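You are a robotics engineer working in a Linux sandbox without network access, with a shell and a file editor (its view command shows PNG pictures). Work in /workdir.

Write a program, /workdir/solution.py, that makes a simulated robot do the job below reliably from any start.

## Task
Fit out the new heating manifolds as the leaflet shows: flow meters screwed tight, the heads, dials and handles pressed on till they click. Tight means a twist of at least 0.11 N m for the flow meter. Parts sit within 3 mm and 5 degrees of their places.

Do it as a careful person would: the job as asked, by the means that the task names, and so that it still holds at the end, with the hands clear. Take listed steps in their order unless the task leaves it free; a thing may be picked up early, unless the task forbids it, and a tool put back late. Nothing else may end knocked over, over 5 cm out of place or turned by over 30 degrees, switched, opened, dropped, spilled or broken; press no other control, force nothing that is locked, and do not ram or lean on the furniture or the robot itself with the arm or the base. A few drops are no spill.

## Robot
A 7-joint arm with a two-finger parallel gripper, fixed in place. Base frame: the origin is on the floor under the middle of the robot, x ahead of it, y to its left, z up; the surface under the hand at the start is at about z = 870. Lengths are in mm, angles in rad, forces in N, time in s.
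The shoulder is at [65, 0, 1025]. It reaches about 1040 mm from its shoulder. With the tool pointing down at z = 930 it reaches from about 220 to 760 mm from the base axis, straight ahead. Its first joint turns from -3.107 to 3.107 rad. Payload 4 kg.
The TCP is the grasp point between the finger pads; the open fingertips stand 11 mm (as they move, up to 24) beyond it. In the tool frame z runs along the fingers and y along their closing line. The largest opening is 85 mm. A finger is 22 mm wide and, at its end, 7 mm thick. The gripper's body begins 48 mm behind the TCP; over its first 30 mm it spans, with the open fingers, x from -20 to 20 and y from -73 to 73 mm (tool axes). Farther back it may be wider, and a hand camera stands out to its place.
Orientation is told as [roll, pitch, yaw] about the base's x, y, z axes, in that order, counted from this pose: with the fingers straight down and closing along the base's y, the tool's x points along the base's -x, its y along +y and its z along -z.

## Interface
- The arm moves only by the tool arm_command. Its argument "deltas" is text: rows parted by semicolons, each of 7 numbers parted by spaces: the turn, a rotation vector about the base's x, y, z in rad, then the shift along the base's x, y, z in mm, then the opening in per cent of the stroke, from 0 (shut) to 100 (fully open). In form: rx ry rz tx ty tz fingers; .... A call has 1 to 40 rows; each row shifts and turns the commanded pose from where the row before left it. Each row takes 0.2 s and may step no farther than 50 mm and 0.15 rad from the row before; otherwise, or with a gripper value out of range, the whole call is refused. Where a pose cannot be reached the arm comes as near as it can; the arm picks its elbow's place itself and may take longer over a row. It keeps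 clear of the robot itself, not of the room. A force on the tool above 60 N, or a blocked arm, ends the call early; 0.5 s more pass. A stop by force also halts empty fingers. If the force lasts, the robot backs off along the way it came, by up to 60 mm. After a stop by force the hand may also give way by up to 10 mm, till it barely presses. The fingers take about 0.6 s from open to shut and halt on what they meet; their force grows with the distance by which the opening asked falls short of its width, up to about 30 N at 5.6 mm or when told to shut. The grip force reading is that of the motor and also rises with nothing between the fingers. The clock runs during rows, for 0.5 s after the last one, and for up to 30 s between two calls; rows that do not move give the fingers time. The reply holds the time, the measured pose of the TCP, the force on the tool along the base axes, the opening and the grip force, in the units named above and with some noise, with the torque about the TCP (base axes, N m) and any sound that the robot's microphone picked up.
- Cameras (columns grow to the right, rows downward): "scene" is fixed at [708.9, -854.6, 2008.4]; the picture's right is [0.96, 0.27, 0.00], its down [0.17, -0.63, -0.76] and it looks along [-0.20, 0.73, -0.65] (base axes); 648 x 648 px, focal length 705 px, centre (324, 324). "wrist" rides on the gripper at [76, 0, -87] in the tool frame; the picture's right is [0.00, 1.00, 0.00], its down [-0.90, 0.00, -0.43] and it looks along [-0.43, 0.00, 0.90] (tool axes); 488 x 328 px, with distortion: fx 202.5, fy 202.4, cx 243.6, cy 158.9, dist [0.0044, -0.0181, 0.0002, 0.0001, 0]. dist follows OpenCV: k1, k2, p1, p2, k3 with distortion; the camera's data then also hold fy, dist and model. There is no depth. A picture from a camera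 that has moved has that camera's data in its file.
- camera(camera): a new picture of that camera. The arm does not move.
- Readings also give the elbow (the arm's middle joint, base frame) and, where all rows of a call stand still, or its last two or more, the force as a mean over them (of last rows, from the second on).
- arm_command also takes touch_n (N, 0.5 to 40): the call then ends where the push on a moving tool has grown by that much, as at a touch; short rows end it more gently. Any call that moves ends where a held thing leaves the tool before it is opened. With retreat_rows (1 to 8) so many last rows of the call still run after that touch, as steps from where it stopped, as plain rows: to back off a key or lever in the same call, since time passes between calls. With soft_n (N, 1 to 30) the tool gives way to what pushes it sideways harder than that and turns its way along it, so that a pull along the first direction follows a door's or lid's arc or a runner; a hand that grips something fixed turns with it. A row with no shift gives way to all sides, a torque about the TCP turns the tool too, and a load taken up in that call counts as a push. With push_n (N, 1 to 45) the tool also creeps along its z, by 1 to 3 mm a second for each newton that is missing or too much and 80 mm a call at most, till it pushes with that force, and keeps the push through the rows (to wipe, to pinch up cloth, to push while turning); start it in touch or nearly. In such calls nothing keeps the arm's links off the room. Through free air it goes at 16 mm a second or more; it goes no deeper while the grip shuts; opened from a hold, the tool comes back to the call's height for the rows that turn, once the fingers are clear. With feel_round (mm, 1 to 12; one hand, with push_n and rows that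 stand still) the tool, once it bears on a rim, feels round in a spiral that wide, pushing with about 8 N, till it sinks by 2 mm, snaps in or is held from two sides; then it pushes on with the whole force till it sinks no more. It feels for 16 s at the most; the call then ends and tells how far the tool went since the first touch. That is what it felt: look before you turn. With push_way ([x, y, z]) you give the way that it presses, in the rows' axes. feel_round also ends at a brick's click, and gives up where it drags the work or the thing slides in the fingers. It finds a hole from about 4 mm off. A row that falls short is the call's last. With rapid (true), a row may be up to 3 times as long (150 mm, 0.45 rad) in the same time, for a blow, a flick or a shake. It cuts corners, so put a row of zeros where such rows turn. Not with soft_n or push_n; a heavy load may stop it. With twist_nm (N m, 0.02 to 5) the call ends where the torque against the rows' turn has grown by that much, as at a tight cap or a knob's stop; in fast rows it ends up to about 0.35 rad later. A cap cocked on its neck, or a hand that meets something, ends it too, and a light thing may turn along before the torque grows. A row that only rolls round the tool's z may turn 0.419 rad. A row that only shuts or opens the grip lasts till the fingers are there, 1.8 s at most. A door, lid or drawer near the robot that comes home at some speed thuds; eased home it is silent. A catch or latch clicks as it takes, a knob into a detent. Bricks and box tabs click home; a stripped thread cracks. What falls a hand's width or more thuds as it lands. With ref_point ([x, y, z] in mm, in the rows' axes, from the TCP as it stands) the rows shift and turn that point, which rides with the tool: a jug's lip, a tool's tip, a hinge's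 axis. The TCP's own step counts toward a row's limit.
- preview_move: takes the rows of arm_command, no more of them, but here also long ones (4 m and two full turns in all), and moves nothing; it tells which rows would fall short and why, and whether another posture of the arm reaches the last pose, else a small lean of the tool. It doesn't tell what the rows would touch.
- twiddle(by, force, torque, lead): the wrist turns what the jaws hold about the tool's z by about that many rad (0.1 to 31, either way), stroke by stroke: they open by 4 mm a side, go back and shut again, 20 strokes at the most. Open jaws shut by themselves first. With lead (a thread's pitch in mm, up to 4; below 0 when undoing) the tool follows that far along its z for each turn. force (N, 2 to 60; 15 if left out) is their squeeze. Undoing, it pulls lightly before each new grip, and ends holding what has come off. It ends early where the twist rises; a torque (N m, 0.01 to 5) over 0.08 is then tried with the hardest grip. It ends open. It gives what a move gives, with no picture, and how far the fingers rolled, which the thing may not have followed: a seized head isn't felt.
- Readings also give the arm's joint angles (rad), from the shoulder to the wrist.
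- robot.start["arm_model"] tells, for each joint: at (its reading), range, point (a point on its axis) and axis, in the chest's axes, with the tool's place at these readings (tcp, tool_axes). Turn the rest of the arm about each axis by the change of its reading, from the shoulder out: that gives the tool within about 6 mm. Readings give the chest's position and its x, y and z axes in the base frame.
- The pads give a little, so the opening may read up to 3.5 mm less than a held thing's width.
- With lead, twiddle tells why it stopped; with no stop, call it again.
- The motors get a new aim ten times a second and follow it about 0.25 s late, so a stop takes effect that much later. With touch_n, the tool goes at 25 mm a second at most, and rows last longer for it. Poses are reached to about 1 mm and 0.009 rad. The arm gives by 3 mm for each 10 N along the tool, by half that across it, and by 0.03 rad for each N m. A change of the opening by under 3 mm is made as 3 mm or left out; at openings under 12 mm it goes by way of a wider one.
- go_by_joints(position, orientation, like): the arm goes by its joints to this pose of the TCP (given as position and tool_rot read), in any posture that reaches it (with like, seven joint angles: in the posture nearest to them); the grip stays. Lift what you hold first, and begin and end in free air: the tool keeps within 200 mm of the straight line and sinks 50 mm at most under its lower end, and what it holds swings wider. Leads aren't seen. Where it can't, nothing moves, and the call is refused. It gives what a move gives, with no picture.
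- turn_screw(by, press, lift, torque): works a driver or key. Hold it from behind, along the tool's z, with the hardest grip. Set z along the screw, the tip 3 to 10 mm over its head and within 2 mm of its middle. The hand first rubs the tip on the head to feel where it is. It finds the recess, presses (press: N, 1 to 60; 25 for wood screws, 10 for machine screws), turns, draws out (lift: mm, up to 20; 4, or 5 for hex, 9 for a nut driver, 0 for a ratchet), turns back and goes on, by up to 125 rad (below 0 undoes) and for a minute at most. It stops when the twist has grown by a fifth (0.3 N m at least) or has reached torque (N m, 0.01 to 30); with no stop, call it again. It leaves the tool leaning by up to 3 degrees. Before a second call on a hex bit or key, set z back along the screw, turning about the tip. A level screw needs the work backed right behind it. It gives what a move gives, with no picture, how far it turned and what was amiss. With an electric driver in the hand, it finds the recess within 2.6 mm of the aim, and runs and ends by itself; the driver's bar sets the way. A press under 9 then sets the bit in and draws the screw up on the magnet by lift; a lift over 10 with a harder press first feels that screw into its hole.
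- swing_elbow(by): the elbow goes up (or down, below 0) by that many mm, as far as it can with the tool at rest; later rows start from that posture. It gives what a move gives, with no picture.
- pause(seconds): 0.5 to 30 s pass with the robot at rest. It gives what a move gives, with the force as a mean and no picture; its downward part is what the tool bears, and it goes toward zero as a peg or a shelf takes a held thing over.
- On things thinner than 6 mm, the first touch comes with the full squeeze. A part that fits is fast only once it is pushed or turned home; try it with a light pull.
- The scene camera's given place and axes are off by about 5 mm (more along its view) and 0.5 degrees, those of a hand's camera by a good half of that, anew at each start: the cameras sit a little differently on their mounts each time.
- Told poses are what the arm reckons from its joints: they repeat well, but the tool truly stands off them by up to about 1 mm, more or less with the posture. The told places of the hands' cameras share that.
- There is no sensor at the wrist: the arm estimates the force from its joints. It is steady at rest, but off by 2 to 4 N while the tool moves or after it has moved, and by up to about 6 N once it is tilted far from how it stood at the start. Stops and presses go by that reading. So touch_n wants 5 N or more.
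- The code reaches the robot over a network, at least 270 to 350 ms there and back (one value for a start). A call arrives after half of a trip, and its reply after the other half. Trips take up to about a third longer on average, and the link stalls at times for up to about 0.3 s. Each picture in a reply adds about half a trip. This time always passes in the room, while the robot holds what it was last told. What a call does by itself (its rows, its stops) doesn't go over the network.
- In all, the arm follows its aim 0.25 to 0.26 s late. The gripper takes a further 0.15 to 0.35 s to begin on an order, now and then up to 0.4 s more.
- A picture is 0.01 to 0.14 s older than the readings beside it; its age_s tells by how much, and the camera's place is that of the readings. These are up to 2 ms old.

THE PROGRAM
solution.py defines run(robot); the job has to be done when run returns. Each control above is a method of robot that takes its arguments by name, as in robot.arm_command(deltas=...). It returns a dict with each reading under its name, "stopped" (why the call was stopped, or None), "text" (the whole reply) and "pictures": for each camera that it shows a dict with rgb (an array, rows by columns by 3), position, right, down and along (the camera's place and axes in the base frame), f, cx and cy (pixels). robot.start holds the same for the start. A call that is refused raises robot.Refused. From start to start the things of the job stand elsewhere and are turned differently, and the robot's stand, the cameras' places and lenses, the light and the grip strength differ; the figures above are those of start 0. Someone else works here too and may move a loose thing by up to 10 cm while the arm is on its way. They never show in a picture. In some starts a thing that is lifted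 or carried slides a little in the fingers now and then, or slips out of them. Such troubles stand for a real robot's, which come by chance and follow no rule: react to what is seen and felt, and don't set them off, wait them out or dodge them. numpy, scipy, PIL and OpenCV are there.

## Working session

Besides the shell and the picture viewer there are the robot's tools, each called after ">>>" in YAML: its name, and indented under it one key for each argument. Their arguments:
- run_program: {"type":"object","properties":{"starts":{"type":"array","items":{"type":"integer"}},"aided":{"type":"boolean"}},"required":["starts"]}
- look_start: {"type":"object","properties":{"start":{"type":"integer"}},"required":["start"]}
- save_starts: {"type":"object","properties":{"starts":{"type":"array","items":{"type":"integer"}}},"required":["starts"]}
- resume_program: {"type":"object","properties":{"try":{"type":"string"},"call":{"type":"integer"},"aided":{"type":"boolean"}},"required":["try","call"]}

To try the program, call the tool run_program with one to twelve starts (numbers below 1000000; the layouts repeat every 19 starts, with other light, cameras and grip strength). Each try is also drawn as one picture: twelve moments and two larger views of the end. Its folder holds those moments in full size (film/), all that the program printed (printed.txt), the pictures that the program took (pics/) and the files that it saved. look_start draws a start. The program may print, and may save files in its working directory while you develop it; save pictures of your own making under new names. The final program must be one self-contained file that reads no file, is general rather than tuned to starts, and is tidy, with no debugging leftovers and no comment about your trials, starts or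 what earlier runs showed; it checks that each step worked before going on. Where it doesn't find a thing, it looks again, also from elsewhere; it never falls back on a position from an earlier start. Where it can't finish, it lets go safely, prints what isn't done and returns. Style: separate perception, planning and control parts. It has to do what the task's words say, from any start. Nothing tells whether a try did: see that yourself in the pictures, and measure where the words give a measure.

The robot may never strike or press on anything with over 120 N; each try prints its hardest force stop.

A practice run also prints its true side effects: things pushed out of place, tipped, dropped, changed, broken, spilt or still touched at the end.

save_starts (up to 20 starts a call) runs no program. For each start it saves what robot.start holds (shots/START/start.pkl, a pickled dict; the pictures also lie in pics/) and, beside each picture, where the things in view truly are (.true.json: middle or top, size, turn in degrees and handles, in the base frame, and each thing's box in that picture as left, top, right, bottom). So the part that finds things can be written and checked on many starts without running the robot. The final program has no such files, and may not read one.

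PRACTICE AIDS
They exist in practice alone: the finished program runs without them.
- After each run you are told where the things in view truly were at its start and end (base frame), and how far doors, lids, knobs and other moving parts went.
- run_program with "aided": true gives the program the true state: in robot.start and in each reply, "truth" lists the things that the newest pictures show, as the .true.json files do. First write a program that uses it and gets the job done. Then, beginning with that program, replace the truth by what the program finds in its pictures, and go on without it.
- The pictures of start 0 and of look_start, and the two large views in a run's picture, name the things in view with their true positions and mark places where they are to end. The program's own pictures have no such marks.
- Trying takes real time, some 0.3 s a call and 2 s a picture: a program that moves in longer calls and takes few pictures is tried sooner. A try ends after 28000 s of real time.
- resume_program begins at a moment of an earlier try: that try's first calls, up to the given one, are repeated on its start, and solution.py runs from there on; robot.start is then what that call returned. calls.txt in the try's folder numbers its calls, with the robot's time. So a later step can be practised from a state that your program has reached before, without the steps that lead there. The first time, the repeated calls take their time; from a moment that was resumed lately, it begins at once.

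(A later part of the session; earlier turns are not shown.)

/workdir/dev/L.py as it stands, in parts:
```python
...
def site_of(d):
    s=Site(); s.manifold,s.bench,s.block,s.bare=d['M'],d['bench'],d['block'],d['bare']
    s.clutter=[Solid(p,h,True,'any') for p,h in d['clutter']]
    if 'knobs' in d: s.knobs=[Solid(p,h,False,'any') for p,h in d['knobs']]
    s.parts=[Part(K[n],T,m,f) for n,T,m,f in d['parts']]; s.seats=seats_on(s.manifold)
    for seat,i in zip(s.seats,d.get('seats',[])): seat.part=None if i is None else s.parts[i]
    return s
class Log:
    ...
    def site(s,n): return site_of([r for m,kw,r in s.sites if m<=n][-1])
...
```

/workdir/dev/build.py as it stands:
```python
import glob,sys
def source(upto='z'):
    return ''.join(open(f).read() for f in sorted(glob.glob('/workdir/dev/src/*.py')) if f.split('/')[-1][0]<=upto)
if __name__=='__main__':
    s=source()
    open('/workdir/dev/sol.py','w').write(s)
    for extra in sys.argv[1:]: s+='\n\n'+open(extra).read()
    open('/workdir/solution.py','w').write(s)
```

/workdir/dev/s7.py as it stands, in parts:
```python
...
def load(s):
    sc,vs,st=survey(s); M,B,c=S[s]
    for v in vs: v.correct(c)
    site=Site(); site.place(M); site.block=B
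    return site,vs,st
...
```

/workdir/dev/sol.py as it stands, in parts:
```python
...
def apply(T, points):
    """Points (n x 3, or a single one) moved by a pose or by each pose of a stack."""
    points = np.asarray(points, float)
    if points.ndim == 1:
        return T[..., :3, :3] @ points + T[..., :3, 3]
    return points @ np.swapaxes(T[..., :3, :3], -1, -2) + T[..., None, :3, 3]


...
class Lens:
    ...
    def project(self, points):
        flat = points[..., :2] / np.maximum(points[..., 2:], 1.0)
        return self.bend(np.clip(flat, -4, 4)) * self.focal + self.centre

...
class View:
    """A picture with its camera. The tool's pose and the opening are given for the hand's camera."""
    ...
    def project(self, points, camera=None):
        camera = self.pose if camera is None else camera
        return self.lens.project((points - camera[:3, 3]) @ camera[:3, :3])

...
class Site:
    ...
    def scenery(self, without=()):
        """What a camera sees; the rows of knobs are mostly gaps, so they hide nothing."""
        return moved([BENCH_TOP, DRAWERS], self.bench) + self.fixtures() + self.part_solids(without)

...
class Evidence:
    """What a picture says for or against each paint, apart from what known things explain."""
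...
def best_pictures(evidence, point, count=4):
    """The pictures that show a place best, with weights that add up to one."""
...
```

```bash
cd /workdir/dev; cat src/g_motion.py src/j_arm.py
```

```text
# =============================================================================
# Planning: postures, routes and points of view
# =============================================================================

class Kinematics:
    """The arm's geometry, as told at the start."""

    SWIVELS = np.array([0, 0.2, -0.2, 0.45, -0.45, 0.75, -0.75])

    def __init__(self, start):
        model = start['arm_model']
        chest = pose(start['chest position'], np.array(start['chest axes']).T)
        self.at = np.array(model['at'])
        self.points = apply(chest, model['point'])
        self.axes = unit(np.array(model['axis']) @ chest[:3, :3].T)
        tool_axes = Rotation.from_matrix(np.array(model['tool_axes']).T).as_matrix()
        self.tool = chest @ pose(model['tcp'], tool_axes)
        self.low, self.high = np.array(model['range']).T + [[0.07], [-0.07]]
        self.low[3], self.low[5] = 0.2, 0.2
        self.high[0] = 1.95     # the mast is in the way beyond
        self.shoulder = np.array([*self.points[0, :2], self.points[1, 2]])
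        chain = np.vstack([self.points[[1, 3, 5]], self.tool[:3, 3]])
        self.upper, self.fore, self.hand = norm(np.diff(chain, axis=0))
        self.body = [post(130, 600, self.shoulder[2] + 70, at=self.shoulder[:2]), MAST]
        self.barred = []        # places of the elbow that the robot has lately refused

    def forward(self, joints):
        """The tool's pose, and a point on each joint's axis with that axis."""
        T = np.eye(4)
        points, axes = [], []
        for i, (point, axis) in enumerate(zip(self.points, self.axes)):
            spin = rotation_by(np.multiply.outer(joints[..., i] - self.at[i], axis))
            T = T @ pose(point - spin @ point, spin)
            points.append(apply(T, point))
            axes.append(T[..., :3, :3] @ axis)
        return T @ self.tool, np.stack(points, -2), np.stack(axes, -2)

    def guesses(self, tools):
        """Nearly right postures for each pose, one for each swivel of the elbow."""
        tools = tools[..., None, :, :]
        reach = tools[..., :3, 3] - self.hand * tools[..., :3, 2] - self.shoulder
        length, along = norm(reach)[..., None], unit(reach)
        above = unit(Z - along * along[..., 2:])
        cosine = np.clip((self.upper ** 2 + length ** 2 - self.fore ** 2)
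                         / (2 * self.upper * length), -1, 1)
        swivel = self.SWIVELS[:, None]
        upper = cosine * along + np.sqrt(1 - cosine ** 2) * (
            np.cos(swivel) * above + np.sin(swivel) * np.cross(along, above))
        sign = np.where(np.sum(upper[..., :2] * along[..., :2], -1) < 0, -1, 1)
        q1 = np.arctan2(sign * upper[..., 1], sign * upper[..., 0])
        q2 = sign * np.arccos(np.clip(upper[..., 2], -1, 1))
        axes = (turn(Z, q1) @ turn(Y, q2))[..., :3, :3]
        fore = np.einsum('...ji,...j->...i', axes, unit(reach - self.upper * upper))
        q3, q4 = -np.arctan2(fore[..., 1], fore[..., 0]), np.arccos(np.clip(fore[..., 2], -1, 1))
        axes = axes @ (turn(Z, -q3) @ turn(Y, q4))[..., :3, :3]
        rest = np.swapaxes(axes, -1, -2) @ tools[..., :3, :3] * (-1, -1, 1)
        return np.stack([q1, q2, q3, q4, -np.arctan2(rest[..., 1, 2], rest[..., 0, 2]),
                         np.arccos(np.clip(rest[..., 2, 2], -1, 1)),
                         -np.arctan2(rest[..., 2, 1], -rest[..., 2, 0])], -1)

    def upper_arm(self, joints):
        lean = joints[..., 1:2]
        return self.upper * (heading(joints[..., 0]) * np.sin(lean) + Z * np.cos(lean))

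    def bar(self, joints):
        """Keeps the elbow away, for a while, from where it is in this posture."""
        self.barred = self.barred[-2:] + [self.upper_arm(joints)]

    def elbow_room(self, joints):
        """Clearance of the upper arm from the mast, and of the elbow from where it is barred."""
        arm = self.upper_arm(joints)
        return np.min([norm(arm - barred) - 25 for barred in self.barred]
                      + [norm(self.shoulder + arm - MAST_HEAD) - 170]
                      + [MAST.distance(self.shoulder + share * arm) - 55 for share in (0.6, 0.8, 1)], 0)

    def strain(self, joints):
        """How awkward a posture is; infinite beyond the limits."""
        room = np.minimum(joints - self.low, self.high - joints)
        room = np.concatenate([room, self.elbow_room(joints)[..., None] / 100], -1)
        cost = np.sum(np.maximum(0.3 - room, 0), -1) * 3
        cost = cost + 0.6 * np.abs(joints[..., 2]) + 0.15 * np.abs(joints[..., 4])
        return np.where((room.min(-1) < 0) | (np.abs(joints[..., 2]) > 1.5), np.inf, cost)

    def ease(self, tools):
        """The least strain with which each pose is reached."""
        return self.strain(self.guesses(tools)).min(-1)

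    def solve(self, tools, joints):
        """Exact postures near the given ones; not a number where there is none."""
        joints = joints.copy()
        weights = np.array([1, 1, 0.3, 1, 1, 1, 1])
        for _ in range(12):
            now, points, axes = self.forward(joints)
            error = np.concatenate([(tools - now)[..., :3, 3] / 300, turn_between(now, tools)], -1)
            if np.abs(error).max() < 2e-4:
                break
            swings = np.cross(axes, now[..., None, :3, 3] - points) / 300
            jacobian = np.concatenate([swings, axes], -1) * weights[:, None]
            square = np.swapaxes(jacobian, -1, -2) @ jacobian + 2e-4 * np.eye(6)
            step = (jacobian @ np.linalg.solve(square, error[..., None]))[..., 0] * weights
            joints += np.clip(step, -0.3, 0.3)
        return np.where(np.abs(error).max(-1, keepdims=True) < 1e-3, joints, np.nan)

    def follow(self, tools, near=None):
        """Postures with one swivel for a short run of poses, or None."""
        options = self.guesses(tools)
        cost = self.strain(options).max(0) + 2 * np.abs(np.diff(options, axis=0)).sum(0).max(-1)
        if near is not None:
            cost = cost + 0.1 * np.abs(options[0] - near).max(-1)
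        for choice in np.argsort(cost)[:3]:
            if np.isfinite(cost[choice]):
                joints = self.solve(tools, options[:, choice])
                if np.all(np.isfinite(self.strain(joints))) \
                        and np.abs(joints - joints[0]).max() < 1.5:
                    return joints
        return None

    def limbs(self, joints):
        """Centres of balls of about 55 mm radius that cover the arm."""
        tool, points, _ = self.forward(joints)
        elbow, wrist = points[..., 3, :], points[..., 5, :]
        runs = [np.linspace(points[..., 1, :], elbow, 6)[2:], np.linspace(elbow, wrist, 7)[1:],
                [apply(tool, (0, 0, -260))]]
        return np.moveaxis(np.concatenate(runs), 0, -2)


class Router:
    """Finds ways through the free air above the work."""

    MARGIN = 18.0

    def __init__(self, kinematics, site):
        self.kinematics, self.site = kinematics, site
        self.random = np.random.default_rng(0)

    def room(self, joints, points):
        """Clearance of the arm, and of these points that ride with the tool."""
        tool = self.kinematics.forward(joints)[0]
        limbs = clearance(self.site.furniture() + [MAST], self.kinematics.limbs(joints), 120.0) - 55
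        return np.min([self.headroom(tool, points), limbs.min(-1),
                       self.kinematics.elbow_room(joints) + self.MARGIN], 0)

    def headroom(self, tools, points):
        solids = self.site.skyline() + self.kinematics.body
        return clearance(solids, apply(tools, points), 30.0).min(-1)

    def aloft(self, tool, points):
        """The pose above this one, and out from between the knobs, from which the arm may swing."""
        bench = self.site.bench
        deep = max(apply(inverse(bench) @ tool, points)[:, 0].max() + 6 - BENCH_DEPTH, 0)
        tools = shifted(tool, np.outer(np.arange(0, 200, 10), Z) - deep * bench[:3, 0])
        roofs = [solid for solid in self.site.skyline() if solid.half[2] < 200]
        clear = clearance(roofs, apply(tools, points), 30.0).min(-1) > self.MARGIN + 2
        return tools[clear.argmax()] if clear.any() else tools[-1]

    def route(self, start, goal, points):
        """Postures between which the joints may turn evenly; none if no way is found."""
        ends = self.room(np.array([start, goal]), points)

        def free(a, b):
            path = np.linspace(a, b, int(np.abs(b - a).max() / 0.05) + 2)
            slack = np.minimum(ends[0] - 3 + 60 * np.abs(path - start).max(1),
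                               ends[1] - 3 + 60 * np.abs(path - goal).max(1))
            return np.all(self.room(path, points) >= np.minimum(self.MARGIN, slack))

        def grow(tree, via, choices):
            for branch in tree[:1] + sorted(tree[1:], key=lambda branch: norm(branch[-1] - via))[:choices]:
                if free(branch[-1], via):
                    tree.append(branch + [via])
                    return tree[-1]
            return None

        if free(start, goal):
            return [goal]
        heads, tails = [[start]], [[goal]]
        for choices, spread in ((0, 1), (3, 1), (3, 2), (3, 2), (3, 3)):
            for via in self.vias(start, goal, spread, points):
                head, tail = grow(heads, via, choices), grow(tails, via, choices)
                if head and tail:
                    return head[1:] + tail[-2::-1]
        return []

    def vias(self, start, goal, spread, points, count=240):
        """Free postures drawn from round the straight way, the least roundabout first."""
        spreads = np.outer(np.linspace(0.1, spread, count), (0.3, 0.6, 0.3, 0.7, 0.8, 0.7, 1))
        vias = start + np.outer(self.random.uniform(0, 1, count), goal - start)
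        vias += spreads * self.random.normal(size=(count, 7))
        vias = np.clip(vias, self.kinematics.low, self.kinematics.high)
        vias = vias[self.room(vias, points) > self.MARGIN + 5]
        places = self.kinematics.forward(np.vstack([start, goal, vias]))[0][:, :3, 3]
        cost = norm(vias - start) + norm(vias - goal)
        cost += (norm(places[2:] - places[0]) + norm(places[2:] - places[1])) / 150
        cost += np.maximum(-apply(inverse(self.site.bench), places[2:])[:, 0], 0) / 30
        return vias[np.argsort(cost)[:60]]

    def outlooks(self, target, distance, joints, points, side=Z, upward=None, blockers=()):
        """Postures from which the hand's camera sees the target, the best first.

        `side` is where the camera had best stand as seen from the target, and
        `upward` the way in which the top of the picture had best point.
        """
        sides = np.vstack([Z] + [Z * np.cos(lean) + heading(circle(12)) * np.sin(lean)
                                 for lean in (0.22, 0.45, 0.7, 0.95)])
        around = target + np.vstack([heading(circle(6)) * 12, Z * 5])
        shut = np.array([hidden(blockers, target + distance * s, around).mean() for s in sides])
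        cameras, costs = [], []
        for further, aim in itertools.product((1, 1.25, 1.6), (0, 0.25, 0.5, -0.3)):
            base = pose(target + sides * distance * further, frame(-sides, X + 0.01 * Y))
            cameras.append(base[:, None] @ turn(Z, circle(16)) @ turn(X, -aim))
            cost = 2.5 * angle_between(sides, side) + 6 * shut + 3 * (further - 1)
            costs.append(np.repeat(cost + 0.5 * abs(aim - 0.15), 16))
        cameras, cost = np.reshape(cameras, (-1, 4, 4)), np.concatenate(costs)
        if upward is not None:
            cost += angle_between(-cameras[:, :3, 1], upward)
        tools = cameras @ inverse(CAMERA_MOUNT)
        options = self.kinematics.guesses(tools)
        efforts = 0.5 * self.kinematics.strain(options) + 0.25 * np.abs(options - joints).max(-1)
        cost += efforts.min(1)
        order = np.argsort(cost)[:np.isfinite(cost).sum()]
        for batch in np.array_split(order, len(order) // 40 + 1):
            batch = batch[self.headroom(tools[batch], points) > self.MARGIN]
            for index in batch:
                posture = self.kinematics.solve(tools[index], options[index, efforts[index].argmin()])
                if np.isfinite(self.kinematics.strain(posture) + posture.sum()) \
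                        and self.room(posture, points) > self.MARGIN:
                    yield posture


# =============================================================================
# Control: the arm
# =============================================================================

class Trouble(Exception):
    """A step did not work out; the job may go on in another way."""


class Refusal(Trouble):
    """The robot did not take an order."""


class Slip(Trouble):
    """The held part has left the fingers."""


class Miss(Trouble):
    """The held part did not go on its seat."""


FINGERS_DOWN = np.diag([-1.0, 1.0, -1.0])


class Arm:
    """The robot's controls, with its latest readings."""

    def __init__(self, robot):
        self.robot = robot
        self.reading = robot.start
        self.asked = STROKE
        self.correction = np.eye(4)
        self.holding = False
        self.sounds = ''

    @property
    def tool(self):
        axes = Rotation.from_euler('xyz', self.reading['tool_rot']).as_matrix() @ FINGERS_DOWN
        return pose(self.reading['position'], axes)

    @property
    def joints(self):
        return np.array(self.reading['joint angles'], float)

    @property
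    def opening(self):
        return float(np.clip(self.reading['grip_width'], 0, STROKE))

    @property
    def force(self):
        return np.array(self.reading['ft_force'], float)

    @property
    def clicked(self):
        """Whether a catch has been heard to take, and not to let go again."""
        return max(self.sounds.rfind('snap'), self.sounds.rfind('click')) > self.sounds.rfind('pop')

    @property
    def stopped(self):
        return self.reading['stopped'] or ''

    def send(self, control, **arguments):
        try:
            self.reading = getattr(self.robot, control)(**arguments)
        except self.robot.Refused as refusal:
            raise Refusal(f'{control} was refused: {refusal}') from refusal
        self.sounds += str(self.reading.get('heard') or '')
        if self.holding and ('left the tool' in self.stopped or self.opening < 3):
            self.holding = False
            raise Slip('the part slipped out of the fingers')

    def rows(self, steps, **options):
        """Runs rows of (turn, shift) with the opening last asked."""
        text = ';'.join(' '.join(f'{value:.5f}' for value in (*step, self.asked / STROKE * 100))
                        for step in steps)
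        self.send('arm_command', deltas=text, **options)

    def glide(self, *goals, step=30.0, **options):
        """Takes the tool in straight lines through these poses, by at most `step` for each row."""
        changes = [np.r_[turn_between(a, b), (b - a)[:3, 3]] for a, b in zip((self.tool, *goals), goals)]
        counts = np.array([max(norm(change[:3]) / 0.1, norm(change[3:]) / step, 1) for change in changes])
        counts = np.ceil(counts * min(1, (40 - len(goals)) / counts.sum())).astype(int)
        self.rows([change / count for change, count in zip(changes, counts) for _ in range(count)],
                  **options)

    def shift(self, offset, **options):
        self.glide(shifted(self.tool, offset), **options)

    def hold(self, count, **options):
        self.rows([np.zeros(6)] * count, **options)

    def set_opening(self, opening):
        self.asked = float(np.clip(opening, 0, STROKE))
        self.hold(2)

    def swing(self, tool, joints):
        """Takes the arm by its joints to a posture, in which the tool has this pose."""
        angles = Rotation.from_matrix(tool[:3, :3] @ FINGERS_DOWN).as_euler('xyz')
        self.send('go_by_joints', position=tool[:3, 3].tolist(), orientation=angles.tolist(),
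                  like=joints.tolist())

    def look(self):
        picture = self.robot.camera(camera='wrist')['pictures']['wrist']
        return View(picture, self.tool, self.opening, self.correction)

    def look_from_afar(self):
        return View(self.robot.camera(camera='scene')['pictures']['scene'])


class Pilot:
    """Takes the arm through free air."""

    def __init__(self, arm, router):
        self.arm, self.router, self.kinematics = arm, router, router.kinematics
        self.cargo = None

    @property
    def points(self):
        """What rides with the tool."""
        return hand_points(round(self.arm.asked), True)[0] if self.cargo is None else self.cargo

    def rise(self):
        goal = self.router.aloft(self.arm.tool, self.points)
        if norm((goal - self.arm.tool)[:3, 3]) > 1:
            self.arm.glide(goal)

    def travel(self, posture):
        """Takes the arm to a posture. Where the robot refuses a way, it tries another in shorter strides."""
        for stride in (1.1, 0.6, 0.35):
            self.rise()
            route = self.router.route(self.arm.joints, posture, self.points)
            if not route:
                raise Trouble('no way through the air')
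            with suppress(Refusal):
                for goal in route:
                    self.swing(goal, stride)
                return
        self.kinematics.bar(posture)
        raise Trouble('every way through the air was refused')

    def swing(self, goal, stride):
        start = self.arm.joints
        count = int(np.abs(goal - start).max() / stride) + 1
        for joints in np.linspace(start, goal, count + 1)[1:]:
            self.arm.swing(self.kinematics.forward(joints)[0], joints)
            if self.arm.stopped:
                raise Trouble(f'the arm was stopped: {self.arm.stopped}')

    def approach(self, posture, path, opening=None):
        """Goes to the head of a path, and along it to the pose close by its end."""
        if opening is not None:
            self.arm.set_opening(opening)
        self.travel(posture)
        self.arm.glide(path[0], path[1])
        if self.arm.stopped or norm((self.arm.tool - path[1])[:3, 3]) > 6:
            raise Trouble('the hand did not get there')

    def view(self, target, distance, side=Z, upward=None, blockers=()):
        """Takes a picture of a point, or returns None if there is no place to take it from."""
        self.rise()
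        postures = self.router.outlooks(target, distance, self.arm.joints, self.points, side, upward, blockers)
        for posture in itertools.islice(postures, 0, 20, 4):
            try:
                self.travel(posture)
                return self.arm.look()
            except Trouble:
                continue
        return None
```

```bash
cd /workdir/dev; cat src/h_grasp.py
```

```text
# =============================================================================
# Planning: grips, and where to take a part with each
# =============================================================================

@dataclass(frozen=True, eq=False)
class Grip:
    """The tool's pose in a part's frame."""
    tool: np.ndarray
    width: float
    cost: float = 0.0
    fitting: bool = False

    @property
    def slant(self):
        """The angle between the fingers and the way in which the part goes on."""
        return angle_between(self.tool[:3, 2], -Z)

    def cargo(self, kind):
        """Points on the hand and on what it holds, in the tool frame."""
        return np.vstack([hand_points(int(self.width), True)[0], apply(inverse(self.tool), kind.hull)])


def pads_at(spot, approach, across, width, depth, aside=0.0):
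    """The tool's pose with a spot between the pads, `depth` behind the fingertips."""
    axes = frame(approach, np.cross(across, approach))
    return pose(spot, axes) @ pose((-aside, 0, depth - fingertip(width)))


def waist_grips(kind, waist, across):
    first = waist is kind.waists[0]
    line = np.outer(np.arange(waist.low + 0.5, waist.high), Z)
    face = (line + np.outer((-0.4, 0, 0.4), np.cross(across, Z) * waist.flat)[:, None]).reshape(-1, 3)
    if first:
        yield Grip(pads_at(Z * kind.tips, -Z, across, waist.width, 0), waist.width, 0, True)
    middles = line.mean(0) + np.outer((0,) if len(line) < 25 else (-9, 0, 9), Z)
    depths = (2.5, 4, 5.5, 8) if waist.flat else (3, 6.5, 10.5, 16)
    for middle, slant, depth, aside in itertools.product(
            middles, np.radians(np.arange(0, 181, 15)), depths, (-7, -4, 0, 4, 7)):
        approach = rotation_by(np.abs(across) * slant) @ -Z
        tool = pads_at(middle, approach, across, waist.width, depth, aside)
        x, _, z = apply(inverse(tool), face).T
        z = fingertip(waist.width) - z
        inset = np.minimum.reduce([PAD_WIDTH / 2 - np.abs(x), z, PAD_LENGTH - z])
        held = np.sum(ramp(inset, 0, 2) if waist.flat else ramp(inset, 1, 5)) / 3
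        if held > 4:
            lever = norm(face[inset > 0].mean(0) - kind.pivot)
            fitting = first and slant <= kind.slant and kind is not METER
            yield Grip(tool, waist.width, waist.cost + 12 / held + lever / 40, fitting)


def end_grips(kind, across):
    swings = (0,) if kind.round else np.radians(np.arange(-60, 61, 15))
    for swing, depth, aside in itertools.product(swings, (0.5, 3, 5.5, 10), (-6, 0, 6)):
        tool = pads_at(Z * kind.length / 2, rotation_by(Z * swing) @ -Y, across, kind.length, depth, aside)
        yield Grip(tool, round(kind.length), 1.0 + 10 / (depth + 3) + abs(aside) / 8)


def askew_on_ends(side, slope, skew, depth, aside):
    """Poses of the tool on the ends of a meter, each with the risk that the meter squirts out."""
    ends = np.outer((0, METER.length), Z)
    tools = (pose(ends.mean(0)) @ turn(X, slope) @ turn(Y, skew) @ pads_at(0 * Z, -Y, side * Z, METER.length, 0)
             @ pose(np.outer(aside, X) + np.outer(depth, Z)))
    x, _, z = np.moveaxis(apply(inverse(tools), ends), -1, 0)
    insets = np.stack([PAD_WIDTH / 2 - np.abs(x), fingertip(METER.length) - z + 2])
    return tools, 1.0 + 3 * np.exp(-insets / 3).sum((0, 2)) + 10 * (skew ** 2 + slope ** 2 / 2)


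def least(cost, spread, rounds=12, count=120):
    """The state near zero that costs least, found by drawing ever closer round the best so far."""
    random, states = np.random.default_rng(0), np.zeros((1, len(spread)))
    for step in range(rounds):
        noise = random.normal(size=(count, len(spread))) * spread * 0.75 ** step
        states = np.vstack([states, states[np.arange(count) % len(states)] + noise])
        states = states[np.argsort(cost(states))[:10]]
    return states[0]


@lru_cache(maxsize=None)
def grips_for(kind):
    """Ways to hold a part, apart from turning it about its own axis."""
    def fits(grip):
        points, berths = hand_points(int(grip.width + 2))
        return np.all(clearance(kind.solids, apply(grip.tool, points), 8.0) > berths)

    grips = []
    for side in (1, -1):
        grips += end_grips(kind, side * Z)
        for waist in kind.waists:
            grips += waist_grips(kind, waist, side * np.array(waist.across, float))
    return [grip for grip in grips if fits(grip)]


@dataclass(eq=False)
class Landing:
    """Where a held part is to go. `manner` is 'fit', 'hole' or 'flat'."""
    pose: np.ndarray
    manner: str
    cost: float
    path: np.ndarray = None
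    posture: np.ndarray = None


@dataclass(eq=False)
class Pick:
    """How a part is taken. The path runs from free air, by way of a pose close by, to the grip."""
    grip: Grip
    opening: int
    path: np.ndarray
    way_out: np.ndarray
    posture: np.ndarray
    landing: Landing
    cost: float


@dataclass(eq=False)
class Shove:
    """How a part is pushed along with the shut fingertips. The path ends behind it."""
    path: np.ndarray
    posture: np.ndarray
    shift: np.ndarray
    cost: float


def gap_cost(gap):
    """The risk of passing this close to something."""
    return np.where(gap > 0.3, 6 * np.exp(-gap / 2.2), np.inf)


class Planner:
    """Chooses how to take a part, and where to put it so that it comes nearer to being fitted."""

    TRANSFER = 3.0      # the cost of one more pick
    LYING = 9.5         # the cost of the picks that follow once a part is left on its side
    STANDOFF = 45.0
    LIMB = 62.0         # how near to anything the middle line of the arm may come
    RUN_UP = 4.0        # how far behind a part the fingertips come down to push it
    RELEASE = 9         # how much wider than a part the fingers open to let it go

    def __init__(self, kinematics, site, router):
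        self.kinematics, self.site, self.router = kinematics, site, router

    @staticmethod
    def gaps(solids, tools, opening, coarse=False):
        points, berths = hand_points(int(min(opening, STROKE)), coarse)
        return (clearance(solids, apply(tools, points), 16.0) - berths).min(-1)

    def hazards(self, part):
        """What the hand must keep clear of. Floors are left a little low: fingertips may skim them."""
        return [solid.moved(pose(-3.5 * Z)) if solid.half[0] > 60 and solid.half[2] < 40 else solid
                for solid in self.site.obstacles([part])]

    def wrist_clear(self, tools):
        wrists = apply(tools, -Z * self.kinematics.hand)
        return clearance(self.site.furniture(), wrists, 80.0) > self.LIMB

    def tip_heights(self, tools, widths):
        """How far the lowest corner of the fingertips stands over the floor under it."""
        corners = np.array([(x, y, 0) for x in (-11, 11) for y in (-1, 1)], float)
        widths = np.broadcast_to(widths, len(tools))[:, None, None]
        corners = corners * (X + Y * (widths / 2 + 5)) + Z * fingertip(widths)
        corners = corners @ np.swapaxes(tools[:, :3, :3], 1, 2) + tools[:, None, :3, 3]
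        return (corners[..., 2] - self.site.floor(corners)).min(-1)

    def free_spots(self, part):
        """A few bare places on the bench, far from everything and easy to reach, with their costs."""
        spots = self.site.bare
        room = clearance(self.site.obstacles([part])[1:], spots + Z * 15, 110.0)
        radius = norm((spots - self.kinematics.shoulder)[:, :2])
        cost = (110 - room) / 40 + np.abs(radius - 520) / 150 + norm(spots - part.middle) / 900
        chosen = []
        for i in np.argsort(cost):
            if room[i] > 48 and all(norm(spots[i] - spots[j]) > 70 for j in chosen):
                chosen.append(i)
        return spots[chosen[:6]], cost[chosen[:6]]

    def rests(self, part, seat, attitude=None):
        """Poses in which the part could be left, as (poses, manners, costs).

        A part that is held awkwardly may at a pinch be put down in its present attitude.
        Leaving it as it has lain before gains nothing.
        """
        kind, spins = part.kind, turn(Z, circle(24))
        options = [] if seat is None else [((seat.pose @ spins)[::1 if kind.round else 12], 'fit', 0.0)]
        others = self.site.part_solids([part])
        for stand, play in self.site.holes(kind):
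            crowding = 60 - clearance(others, apply(stand, kind.pivot))
            if crowding < 29:
                options.append((stand @ spins, 'hole', self.TRANSFER + crowding / 15 + 0.5 * (play < 2)))
        for spot, cost in zip(*self.free_spots(part)):
            shaky = 0 if not kind.shoulder else 45 / kind.shank
            options.append((self.site.rest(kind, spot, circle(24), 0), 'flat',
                            self.TRANSFER + 0.4 * cost + shaky))
            lying = self.site.rest(kind, spot, circle(12), np.radians(kind.lying))
            options.append((np.concatenate([lying, lying @ turn(Z, np.pi)]), 'flat',
                            self.LYING + 0.4 * cost))
            if attitude is not None:
                level = pose(rotation=attitude[:3, :3]) @ pose(-kind.pivot)
                lift = Z * -apply(level, kind.hull)[:, 2].min()
                options.append((pose(spot + lift) @ spins @ level, 'flat', self.LYING + 4.5 + cost))
        poses = np.concatenate([poses for poses, _, _ in options])
        manners = np.concatenate([[manner] * len(poses) for poses, manner, _ in options])
        costs = np.concatenate([[cost] * len(poses) for poses, _, cost in options])
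        onward = self.next_strain(kind, poses)
        for old in part.history + [part.pose]:
            onward += 3 * ((norm(apply(poses - old, kind.pivot)) < 40) & (poses[:, :3, 2] @ old[:3, 2] > 0.9))
        return poses, manners, costs + np.where(manners == 'fit', 0, onward)

    def next_strain(self, kind, poses):
        """How awkward it will be to take the part on from each of these rests."""
        slants = np.where(poses[:, 2, 2] > 0.9, 0, np.pi / 4)
        tools = [poses @ turn(Z, spin) @ turn(X, slants) @ pads_at(kind.pivot, -Z, side, 30, 8)
                 for spin in (0, np.pi) for side in (X, -X)]
        tools = np.array(tools)
        ease = self.kinematics.ease(tools)
        ease[tools[..., 2, 2] > -0.4] = np.inf
        ease += gap_cost(self.gaps(self.site.furniture()[1:], tools, 50, True))
        return np.minimum(ease.min(0), 20)

    def landing(self, part, grip, rests, limit=np.inf):
        """The best place to take a part to in this grip, or None."""
        poses, manners, costs = rests
        tools = poses @ grip.tool
        lean = angle_between(tools[:, :3, 2], -Z)
        costs = costs + 2.5 * np.maximum(lean - 0.7, 0) + 0.3 * lean + 0.4 * (tools[:, 2, 0] < -0.3)
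        usable = (costs < limit) & (lean < 1.45) & (np.abs(tools[:, 2, 1]) < 0.2) & self.wrist_clear(tools)
        usable &= ((manners != 'fit') | grip.fitting) & (self.tip_heights(tools, grip.width) > 1.2)
        if not usable.any():
            return None
        poses, manners, tools, costs = poses[usable], manners[usable], tools[usable], costs[usable]
        costs = costs + self.kinematics.ease(tools)
        solids, best = self.hazards(part), None
        order = np.argsort(costs)[:np.sum(costs < limit)]
        for batch in np.array_split(order, len(order) // 16 + 1):
            batch = batch[costs[batch] < limit]
            batch = batch[self.gaps(solids, tools[batch], grip.width + self.RELEASE, True) > 0]
            gaps = self.gaps(solids, tools[batch], grip.width + self.RELEASE)
            for cost, i in sorted(zip(costs[batch] + gap_cost(gaps), batch)):
                if cost < limit:
                    near = shifted(tools[i], Z * (self.STANDOFF - 10))
                    path = np.array([self.router.aloft(near, grip.cargo(part.kind)), near, tools[i]])
                    joints = self.run_in(path, solids, grip.width + self.RELEASE)
                    if joints is not None:
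                        best, limit = Landing(poses[i], manners[i], cost, path, joints), cost
        return best

    def run_in(self, path, solids, opening):
        """The posture in which to begin a path, or None if the path can't be run."""
        steps = np.concatenate([np.linspace(path[0], path[1], 4), np.linspace(path[1], path[2], 3)[1:]])
        joints = self.kinematics.follow(steps)
        if joints is None or self.gaps(solids, steps[:-1], opening, True).min() < 0.3:
            return None
        if clearance(solids + [MAST], self.kinematics.limbs(joints), 80.0).min() < self.LIMB:
            return None
        if clearance(self.kinematics.body, apply(steps, hand_points(85, True)[0])).min() < 15:
            return None
        return joints[0]

    def way_in(self, part, tool, opening, solids):
        """The direction from which the open hand comes best, and the gap on that way."""
        ways = np.array([-tool[:3, 2], Z])
        tools = shifted(tool, ways[:, None] * np.array([7, 15, 25, 36, self.STANDOFF])[:, None])
        gaps = self.gaps(solids, tools, opening).min(1)
        gaps[self.gaps(part.solids, tools, opening).min(1) < 1] = 0
        choice = np.argmax(np.minimum(gaps, 6) + (0.5, 0))
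        return ways[choice], gaps[choice]

    def way_out(self, part, tool, width, solids):
        """The direction in which the held part comes free best, and how deep it rubs on that way."""
        if self.site.standing(part):
            return Z, 0.0
        ways = np.vstack([Z, unit(Z + heading(circle(8)) * 0.5), unit(Z + heading(circle(8)) * 1.3)])
        moves = ways[:, None] * np.array([4, 9, 15, 23, 33, self.STANDOFF])[:, None]
        rubs = np.maximum(self.rubs(part, moves, solids).max(1),
                          1 - self.gaps(solids, shifted(tool, moves), width, True).min(1))
        choice = np.argmin(rubs + 2.5 * (1 - ways[:, 2]))
        return ways[choice], rubs[choice]

    @staticmethod
    def rubs(part, moves, solids):
        """How deep a part would rub on these solids after each of these moves."""
        skin = apply(part.pose, part.kind.skin)
        touching = np.minimum(clearance(solids, skin, 5.0), 1.5)
        return np.maximum(touching - clearance(solids, skin + moves[..., None, :], 5.0), 0).max(-1)

    def snug_grip(self, part, solids, side):
        """A grip on the ends of a lying meter, fitted to the room round it: (tool, grip)."""
        level = pose(part.pose[:3, 3], frame(part.pose[:3, 2], np.cross(Z, part.pose[:3, 2])))

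        def grips_at(states):
            tools, risks = askew_on_ends(side, *(states[:, 1:] + (-0.07, 0, 6, 0)).T)
            return level @ turn(Z, states[:, 0]) @ tools, tools, risks

        def cost(states):
            tools, _, risks = grips_at(states)
            gaps = np.min([self.gaps(solids, tools @ pose(-back * Z), METER.length + play)
                           for back, play in ((0, 0), (0, 9), (12, 9))], 0)
            faults = np.maximum(1.5 - self.tip_heights(tools, METER.length), 0)
            faults += 20 * np.maximum(np.abs(tools[:, 2, 1]) - 0.18, 0)
            return risks + 9 * np.exp(-gaps / 2.2) + 5 * faults + np.minimum(self.kinematics.ease(tools), 20)

        (tool,), (held,), (risk,) = grips_at(least(cost, (0.2, 0.08, 0.15, 4, 4))[None])
        return tool, Grip(held, METER.length, risk)

    def candidates(self, part, solids):
        """Grips, poses of the tool, and for each pose the number of its grip."""
        grips = grips_for(part.kind)
        spins = part.pose @ turn(Z, circle(36 if part.kind.round else 2))
        tools = (spins[:, None] @ np.array([grip.tool for grip in grips])).reshape(-1, 4, 4)
        numbers = np.tile(np.arange(len(grips)), len(spins))
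        if part.kind is METER and 1 < part.tilt < 2 and clearance(solids, part.middle + 25 * Z) < 30:
            for side in (1, -1):
                tool, grip = self.snug_grip(part, solids, side)
                grips, tools, numbers = grips + [grip], np.vstack([tools, [tool]]), np.r_[numbers, len(grips)]
        return grips, tools, numbers

    def pick(self, part, seat):
        """The best way to take a part on toward its seat (or, with none, out of the way), or None."""
        rests, solids = self.rests(part, seat), self.hazards(part)
        grips, tools, numbers = self.candidates(part, solids)
        lean = angle_between(tools[:, :3, 2], -Z)
        usable = (lean < 1.2) & (np.abs(tools[:, 2, 1]) < 0.5) & self.wrist_clear(tools)
        widths = np.array([grip.width for grip in grips])[numbers]
        usable[usable] = self.tip_heights(tools[usable], widths[usable]) > 1.2
        tools, numbers, lean = tools[usable], numbers[usable], lean[usable]
        costs = np.array([grip.cost for grip in grips])[numbers] + self.kinematics.ease(tools)
        costs += 2.5 * np.maximum(lean - 0.7, 0) + 0.3 * lean + 2 * np.abs(tools[:, 2, 1])
        costs += 0.4 * (tools[:, 2, 0] < -0.3)
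        for tool in part.tried:
            costs += 2 * (norm(turn_between(tool, tools)) < 0.3) * (norm((tools - tool)[:, :3, 3]) < 15)
        bounds = costs + np.array([self.least_onward(grip) for grip in grips])[numbers]

        best, limit, landings = None, 32.0, {}
        order = np.argsort(bounds)[:np.sum(bounds < limit)]
        for batch in np.array_split(order, len(order) // 60 + 1):
            options = self.clear_grips(batch[bounds[batch] < limit], tools, numbers, grips, solids)
            for risk, i, opening in sorted(options, key=lambda option: option[0] + bounds[option[1]]):
                if bounds[i] + risk >= limit - 0.1:
                    break
                grip = grips[numbers[i]]
                if grip not in landings:
                    landings[grip] = self.landing(part, grip, rests, limit - grip.cost)
                if landings[grip] is None or costs[i] + risk + landings[grip].cost >= limit - 0.1:
                    continue
                way_in, gap = self.way_in(part, tools[i], opening, solids)
                way_out, rub = self.way_out(part, tools[i], grip.width, solids)
                cost = costs[i] + risk + landings[grip].cost + 0.5 * gap_cost(gap) + 0.4 * rub + 0.15 * rub ** 2
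                if cost < limit:
                    near = shifted(tools[i], way_in * self.STANDOFF)
                    path = np.array([self.router.aloft(near, hand_points(opening, True)[0]), near, tools[i]])
                    joints = self.run_in(path, solids, opening)
                    if joints is not None:
                        best = Pick(grip, opening, path, way_out, joints, landings[grip], cost)
                        limit = cost
        return best

    def least_onward(self, grip):
        """A lower bound on the cost of what follows a pick in this grip."""
        if grip.fitting:
            return 0.3 * grip.slant
        standing = self.TRANSFER + 2.5 * max(grip.slant - 0.7, 0) + 0.3 * grip.slant
        return standing if grip.slant < 1.45 else self.LYING

    def clear_grips(self, batch, tools, numbers, grips, solids):
        """Those of a batch of tool poses that touch nothing, as (risk, index, opening)."""
        options = []
        widths = np.array([grips[number].width for number in numbers[batch]])
        for width in set(widths):
            group = batch[widths == width]
            group = group[self.gaps(solids, tools[group], width, True) > 0]
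            shut = self.gaps(solids, tools[group], width)
            group, shut = group[shut > 0.3], shut[shut > 0.3]
            for play, risk in ((16, 0.0), (9, 0.5), (5, 1.8)):
                opening = int(min(width + play, STROKE))
                risks = risk + gap_cost(np.minimum(shut, self.gaps(solids, tools[group], opening)))
                options += [(r, i, opening) for r, i in zip(risks, group) if np.isfinite(r)]
                better = risks > risk + 0.6
                group, shut = group[better], shut[better]
        return options

    def shove(self, part, limit):
        """The best way to push a part to where a pick costs less than the limit, or None."""
        site, solids, start = self.site, self.hazards(part), part.pose
        moves = heading(yaw_of(site.manifold) + circle(24))[:, None] * np.arange(20, 81, 10)[:, None]
        ends = part.middle + moves
        rubs = np.maximum.accumulate(self.rubs(part, moves, solids), 1)
        now, then = (apply(inverse(site.bench), points)[..., 0] for points in (part.middle, ends))
        safe = (rubs < 5) & (then > min(now - 3, 100)) & (site.floor(ends) == site.floor(part.middle))
        costs = rubs + norm(moves) / 25 - clearance(solids[1:], ends + Z * 15, 70.0) / 8
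        shoves, tried = [], []
        for shift in moves[safe][np.argsort(costs[safe])]:
            if len(shoves) < 5 and len(tried) < 20 and all(norm(shift - other) > 19 for other in tried):
                tried.append(shift)
                shoves += filter(None, [self.fingertips_behind(part, shift, solids)])
        best = None
        for shove in shoves:
            part.pose = shifted(start, shove.shift)
            pick = self.pick(part, None)
            part.pose = start
            cost = (pick.cost if pick else 40) + norm(shove.shift) / 25 + shove.cost / 3
            if cost < limit:
                best, limit = shove, cost
        return best

    def fingertips_behind(self, part, shift, solids):
        """How the shut fingertips can be set behind a part and moved by this shift, or None."""
        way, floor = unit(shift), self.site.floor(part.middle)
        leans = np.vstack([-Z] + [unit(heading(yaw_of(self.site.bench) + circle(4)) * slope - Z)
                                  for slope in (0.3, 0.7)])
        tools = (pose(part.middle, frame(leans, way))[:, None] @ turn(Z, circle(4))).reshape(-1, 4, 4)
        tools = tools @ pose(-Z * fingertip(0))
        points, berths = hand_points(0)
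        tips = points[(berths == 0) & (points[:, 2] > 0)][::3]
        tools = shifted(tools, Z * (floor - apply(tools, tips)[..., 2].min(1))[:, None])
        heights = np.arange(2.5, apply(part.pose, part.kind.hull)[:, 2].max() - floor - 4, 4)
        tools = shifted(tools[np.isfinite(self.kinematics.ease(tools)), None], np.outer(heights, Z))
        tools = shifted(tools.reshape(-1, 1, 4, 4), np.outer(np.arange(0, -66, -3), way))
        gaps = clearance(part.solids, apply(tools, tips), 5.0).min(-1)
        first = np.argmax(gaps > self.RUN_UP - 1, 1)
        tools, bites = tools[np.arange(len(first)), first], -gaps.min(1)
        tools, bites = tools[bites > 2], bites[bites > 2]
        sweeps = shifted(tools[:, None], np.linspace(0 * way, shift + self.RUN_UP * way, 5))
        costs = self.kinematics.ease(tools) + 3 * angle_between(tools[:, :3, 2], -Z) + 8 / bites
        costs += (apply(tools, tips)[..., 2].min(1) - floor) / 8
        costs += gap_cost(self.gaps(solids, sweeps, 0, True).min(1))
        for i in np.argsort(costs)[:min(np.isfinite(costs).sum(), 8)]:
            near = shifted(tools[i], -tools[i, :3, 2] * self.STANDOFF)
            path = np.array([self.router.aloft(near, hand_points(0, True)[0]), near, tools[i]])
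            if self.gaps(solids, sweeps[i], 0).min() > 1.5:
                joints = self.run_in(path, solids + part.solids, 0)
                if joints is not None:
                    return Shove(path, joints, shift, costs[i])
        return None

    def adjusted(self, part, pick, change):
        """The last two poses of a pick's path once the part is known better, or (None, None)."""
        tool = change @ pick.path[2]
        tool = shifted(tool, Z * max(1.2 - self.tip_heights(tool[None], pick.grip.width)[0], 0))
        if self.gaps(self.hazards(part), tool, pick.opening) < -0.7:
            return None, None
        return shifted(tool, (pick.path[1] - pick.path[2])[:3, 3]), tool

    def still_lands(self, part, grip, before, landing):
        """Whether a landing planned for one grip will do for another."""
        tool = landing.pose @ grip.tool
        return grip is before or (
            norm(turn_between(before.tool, grip.tool)) < 0.2
            and self.gaps(self.hazards(part), tool, grip.width + self.RELEASE) > 0
            and self.tip_heights(tool[None], grip.width)[0] > 0.5
            and np.isfinite(self.kinematics.ease(tool)))

    def way_off(self, part, tool, opening):
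        """The shift that draws the open fingers clear of a part."""
        way = self.way_in(part, tool, int(opening), self.hazards(part))[0]
        return way * self.STANDOFF
```

```bash
cd /workdir/dev; export OMP_NUM_THREADS=1; cat t6.py; cat mk_setups.py; ls setups | wc -l; cat b1.py; python build.py rec.py; time python t6.py 2>&1 | tail -30
```

```text
from L import *
import s7
from multiprocessing import Pool
def one(f):
    s,r,pics,c=pickle.load(open(f,'rb')); site=site_of(r); site.parts=[]
    vs=[View(*p,c) for p in pics]; review(vs,site)
    M0=s7.S[s][0]; A=M0@inverse(site.manifold)
    for p in site.parts: p.pose=A@p.pose
    return f[7:-4]+' '+s7.compare(s,site.parts)
if __name__=='__main__':
    with Pool(2) as P:
        for x in P.imap(one,sorted(glob.glob('setups/*.pkl'))): print(x,flush=True)
from L import *
import gc
os.makedirs('setups',exist_ok=True)
for d in sorted(glob.glob('/workdir/runs/01[4-9]_*')+glob.glob('/workdir/runs/0[2-9]*_*')):
    t=d.split('/')[-1].replace('_start','_')
    if not os.path.exists(d+'/log.pkl') or os.path.exists(f'setups/{t}.pkl'): continue
    L=Log(t)
    if not L.sites or L.sites[0][1]['tag'] not in('setup','search','inspect'): continue
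    nn,kw,r=L.sites[0]
    pickle.dump((int(t.split('_')[1])%19,r,[L.pics[n] for n in L.pics if n<=nn],L.correction),open(f'setups/{t}.pkl','wb'))
    del L; gc.collect()
44
from L import *
import gc
# brass samples: pictures for a contact sheet and stats
def sheet(items):
    rows=[]
    for t,n,p in items:
        L=LL.setdefault(t,None) or Log(t); LL.clear(); LL[t]=L
        s=L.site(n); at=apply(s.manifold,p)
        ms=[m for m in L.pics if n-14<m<=n]; vs=[L.view(m) for m in ms]
        v=max(vs,key=lambda v:v.scale(at)*v.read(v.open_sight,v.project(at)[None])[0]); px=v.project(at); h=35
        c=lambda im: cv2.resize(cv2.getRectSubPix(np.float32(im),(2*h,2*h),tuple(map(float,px))),None,fx=2.5,fy=2.5)
        r,y,l=v.tints(); g=lambda x:np.dstack([c(x)]*3)
        rows.append(np.vstack([c(v.rgb[...,::-1]),g(v.paints[...,3]*255),g(y*250+60),g(r*400+100),g(l*90+200)]))
    cv2.imwrite('a.png',np.uint8(np.clip(np.hstack(rows),0,255)))
LL={}
if __name__=='__main__':
    sheet([('21_38',247,(96,21,12)),('21_38',282,(84,206,12)),('21_38',367,(-103,165,12)),('21_38',438,(221,190,10)),('21_38',453,(75,156,37)),('21_38',289,(-44,361,12)),('21_38',178,(161,108,20)),('21_38',578,(218,185,12))])
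019_0 med 1.5 minmerit 0.42 head[ 151. -448.   19.] d3 tilt90/90 0.42
019_10 med 1.9 minmerit 0.53 
019_12 med 1.3 minmerit 0.74 
019_17 med 1.2 minmerit 0.61 
019_3 med 1.1 minmerit 0.81 
019_6 med 0.9 minmerit 0.78 
019_7 med 1.5 minmerit 0.71 
019_8 med 1.9 minmerit 0.78 
020_19 med 1.3 minmerit 0.77 
020_27 med 2.0 minmerit 0.78 
020_28 med 1.0 minmerit 0.51 
020_32 med 1.1 minmerit 0.45 handle[  69. -339.    7.] d4 tilt2/90 0.45
020_34 med 1.1 minmerit 0.66 GHOST red handle[ 179. -276.    8.] 0.92
020_35 med 1.5 minmerit 0.44 head[ 175. -538.   19.] d4 tilt90/90 0.44; MISS dial[-111.   59.   19.]
020_36 med 1.0 minmerit 0.67 
020_37 med 1.0 minmerit 0.64 
021_38 med 1.7 minmerit 0.74 
021_40 med 0.8 minmerit 0.62 
021_42 med 1.3 minmerit 0.58 
021_43 med 1.4 minmerit 0.76 
021_50 med 2.1 minmerit 0.72 
021_52 med 0.9 minmerit 0.63 MISS insert[-106.   -2.   17.]
021_54 med 1.3 minmerit 0.74 MISS dial[-111.   59.   19.]
021_56 med 1.0 minmerit 0.69 
022_57 med 1.8 minmerit 0.63 
022_62 med 1.5 minmerit 0.76 
022_69 med 2.0 minmerit 0.77 
022_71 med 0.7 minmerit 0.69 
022_74 med 1.4 minmerit 0.62 
022_88 med 1.7 minmerit 0.77 
real	2m22.919s
user	4m36.693s
sys	0m2.773s
```

```bash
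cd /workdir/dev; export OMP_NUM_THREADS=1; cat t7.py; cat s7.py | head -50; cat L.py
```

```text
from L import *
s,r,pics,c=pickle.load(open(f'setups/{sys.argv[1]}.pkl','rb')); site=site_of(r); site.parts=[]
vs=[View(*p,c) for p in pics]; at=apply(site.manifold,eval(sys.argv[2])); Mi=inverse(site.manifold)
ev=[Evidence(v,site.scenery()) for v in vs]; ims=[]
for paints,seed in seeds(ev,site):
    if norm((seed-at)[:2])>35: continue
    P=best_pictures(ev,seed); print(paints,apply(Mi,seed).round(),[(round(w,2),ev.index(p)) for w,p in P])
    kinds=[k for k in site.wanted() if paints&set(k.signs)]
    for kind,T in guess_poses(kinds,seed,P,site):
        p=Part(kind,*fit_resting(kind,T,ev,site)); a=appraise(p,ev)
        print('  ',kind.name,apply(Mi,p.middle).round(),round(np.degrees(p.tilt)),round(p.merit,2),np.round(a,2),has_room(p,site,[]))
        ims.append([overlay(x.view,p.solids,p.middle,50,3) for w,x in (P*4)[:4]])
if ims: cv2.imwrite('/workdir/dev/a.png',np.vstack([np.hstack(x) for x in ims[:4]]))
from data import *
import time
S=pickle.load(open('/workdir/dev/sites.pkl','rb'))
def load(s):
    sc,vs,st=survey(s); M,B,c=S[s]
    for v in vs: v.correct(c)
    site=Site(); site.place(M); site.block=B
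    return site,vs,st
def short(k): return {'valve insert':'insert','valve head':'head','flow meter':'meter'}.get(k,k.split()[-1]).replace('thermometer','dial')
def centre(p):
    z=p.kind.hull[:,2]; return apply(p.pose,Z*(z.min()+z.max())/2)
def compare(s,parts):
    T=[t for t in truth(s) if 'size' in t and short(t['name']) in ('insert','head','meter','dial','handle')]
    used=set(); msg=[]; E=[]
    for t in T:
        c=[(norm(centre(p)-t['centre']),i) for i,p in enumerate(parts) if short(p.kind.name)==short(t['name'])]
        d,i=min(c) if c else (999,0)
        if d>25: msg.append(f"MISS {short(t['name'])}{apply(inverse(S[s][0]),t['centre']).round()}"); continue
        used.add(i); p=parts[i]; dt=np.degrees(p.tilt)-t['tilt']; E.append((d,p.merit))
        if d>4.5 or p.merit<.45 or abs(dt)>10: msg.append(f"{short(t['name'])}{apply(inverse(S[s][0]),t['centre']).round()} d{d:.0f} tilt{np.degrees(p.tilt):.0f}/{t['tilt']} {p.merit:.2f}")
    for i,p in enumerate(parts):
        if i not in used: msg.append(f"GHOST {p.kind.name}{apply(inverse(S[s][0]),p.middle).round()} {p.merit:.2f}")
    E=np.array(E)
    return f'med {np.median(E[:,0]):.1f} minmerit {E[:,1].min():.2f} '+'; '.join(msg)
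if __name__=='__main__':
  out={}
  for s in eval(sys.argv[1]):
    site,vs,st=load(s); t=time.time()
    ev=[Evidence(v,site.scenery()) for v in vs]; t1=time.time()
    site.parts=spot_parts(ev,site); out[s]=[(p.kind.name,p.pose) for p in site.parts]
    print(s,'%.1f+%.1fs'%(t1-t,time.time()-t1),compare(s,site.parts))
  pickle.dump(out,open('/workdir/dev/found%s.pkl'%(sys.argv[2:]+[''])[0],'wb'))
from data import *
import os,time
K={k.name:k for k in STOCK}
def run_dir(tag):
    tag=str(tag)
    if '_' in tag:
        a,b=tag.split('_'); return f'/workdir/runs/{int(a):03d}_start{b}'
    return sorted(glob.glob(f'/workdir/runs/*_start{tag}'))[-1]
def stream(tag):
    f=open(run_dir(tag)+'/log.pkl','rb'); out=[]
    while True:
        try: out.append(pickle.load(f))
        except Exception: return out
def site_of(d):
    s=Site(); s.manifold,s.bench,s.block,s.bare=d['M'],d['bench'],d['block'],d['bare']
    s.clutter=[Solid(p,h,True,'any') for p,h in d['clutter']]
    if 'knobs' in d: s.knobs=[Solid(p,h,False,'any') for p,h in d['knobs']]
    s.parts=[Part(K[n],T,m,f) for n,T,m,f in d['parts']]; s.seats=seats_on(s.manifold)
    for seat,i in zip(s.seats,d.get('seats',[])): seat.part=None if i is None else s.parts[i]
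    return s
class Log:
    def __init__(s,tag):
        s.items=stream(tag); s.start=s.items[0][2]; s.pics={}; s.calls={}; s.sites=[]; s.inhand=[]; n=0; last=s.start; s.correction=np.eye(4)
        for name,kw,r in s.items[1:]:
            if name=='site': s.sites.append((n,kw,r)); s.correction=r['correction']; continue
            if name=='inhand': s.inhand.append((n,kw,r)); continue
            n+=1; s.calls[n]=(name,kw,r)
            if isinstance(r,str): continue
            if 'grip_width' in r: last=r
            if name=='camera' and kw['camera']=='wrist': s.pics[n]=(r['pictures']['wrist'],tool_of(last),min(85,max(0,last['grip_width'])))
    def view(s,n): return View(*s.pics[n],s.correction)
    def site(s,n): return site_of([r for m,kw,r in s.sites if m<=n][-1])
    def show(s,a,b):
        M=inverse(s.sites[0][2]['M'])
        for n in range(a,b+1):
            name,kw,r=s.calls[n]
            k={x:y for x,y in kw.items() if x not in('deltas','like','position','orientation','push_way')}
            if isinstance(r,str) or name=='camera': print(n,name,r if isinstance(r,str) else ''); continue
            T=M@tool_of(r); extra={x:y for x,y in r.items() if y and x not in ('time','position','tool_rot','ft_force','torque','grip_width','finger_force','joint angles','elbow','chest position','chest axes','text','pictures','mean force','truth')}
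            print(n,name[:6],k,T[:3,3].round(1),'z',T[:3,2].round(2),'F',r['ft_force'],'w',r['grip_width'],str(extra)[:150])
```

```bash
cd /workdir/dev; export OMP_NUM_THREADS=1; python t7.py 020_32 "(69,-339,7)"; cp a.png a1.png; python t7.py 021_52 "(-106,-2,17)"; cp a.png a2.png;  python t7.py 021_54 "(-111,59,19)"
```

```text
{'red'} [  66. -335.   20.] [(np.float64(0.31), 12), (np.float64(0.25), 11), (np.float64(0.24), 1), (np.float64(0.2), 13)]
   red handle [  69. -339.    8.] 90 0.32 [5.7654e+02 5.0000e-01 9.5000e-01] True
   red handle [  72. -341.   11.] 2 0.45 [608.75   0.73   0.88] True
   red handle [  71. -339.   15.] 172 0.33 [510.41   0.61   0.92] True
{'white', 'brass'} [-104.   -4.   19.] [(np.float64(0.37), 3), (np.float64(0.28), 9), (np.float64(0.18), 0), (np.float64(0.18), 2)]
{'white', 'brass'} [-84.  24.  32.] [(np.float64(0.42), 3), (np.float64(0.31), 9), (np.float64(0.14), 2), (np.float64(0.13), 10)]
{'brass', 'blue'} [-124.   61.   19.] [(np.float64(0.28), 3), (np.float64(0.27), 4), (np.float64(0.27), 9), (np.float64(0.18), 10)]
{'white'} [-80.  61.  32.] [(np.float64(0.32), 3), (np.float64(0.29), 4), (np.float64(0.24), 9), (np.float64(0.15), 2)]
```

```bash
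cd /workdir/dev; export OMP_NUM_THREADS=1; cat > t8.py <<'E'
from L import *
def row(tag,p,h=45):
    s,r,pics,c=pickle.load(open(f'setups/{tag}.pkl','rb')); site=site_of(r); site.parts=[]
    vs=[View(*q,c) for q in pics]; at=apply(site.manifold,p)
    ev=[Evidence(v,site.scenery()) for v in vs]
    P=best_pictures(ev,at); out=[]
    for w,x in (P*4)[:4]:
        v=x.view; px=v.project(at)
        cr=lambda im: cv2.resize(cv2.getRectSubPix(np.float32(im),(2*h,2*h),tuple(map(float,px))),None,fx=2,fy=2)
        out.append(np.hstack([cr(v.rgb[...,::-1]),cr(np.dstack([np.float32(x.votes[1]),np.float32(x.votes[3]),np.float32(x.votes[0])])*127+127)]))
    return np.hstack(out)
cv2.imwrite('a.png',np.uint8(np.clip(np.vstack([row(t,p) for t,p in eval(sys.argv[1])]),0,255)))
E
python t8.py "[('021_52',(-106,-2,17)),('021_54',(-111,59,19)),('020_35',(-111,59,19)),('020_32',(69,-339,7))]"
```

```text
(no output)
```

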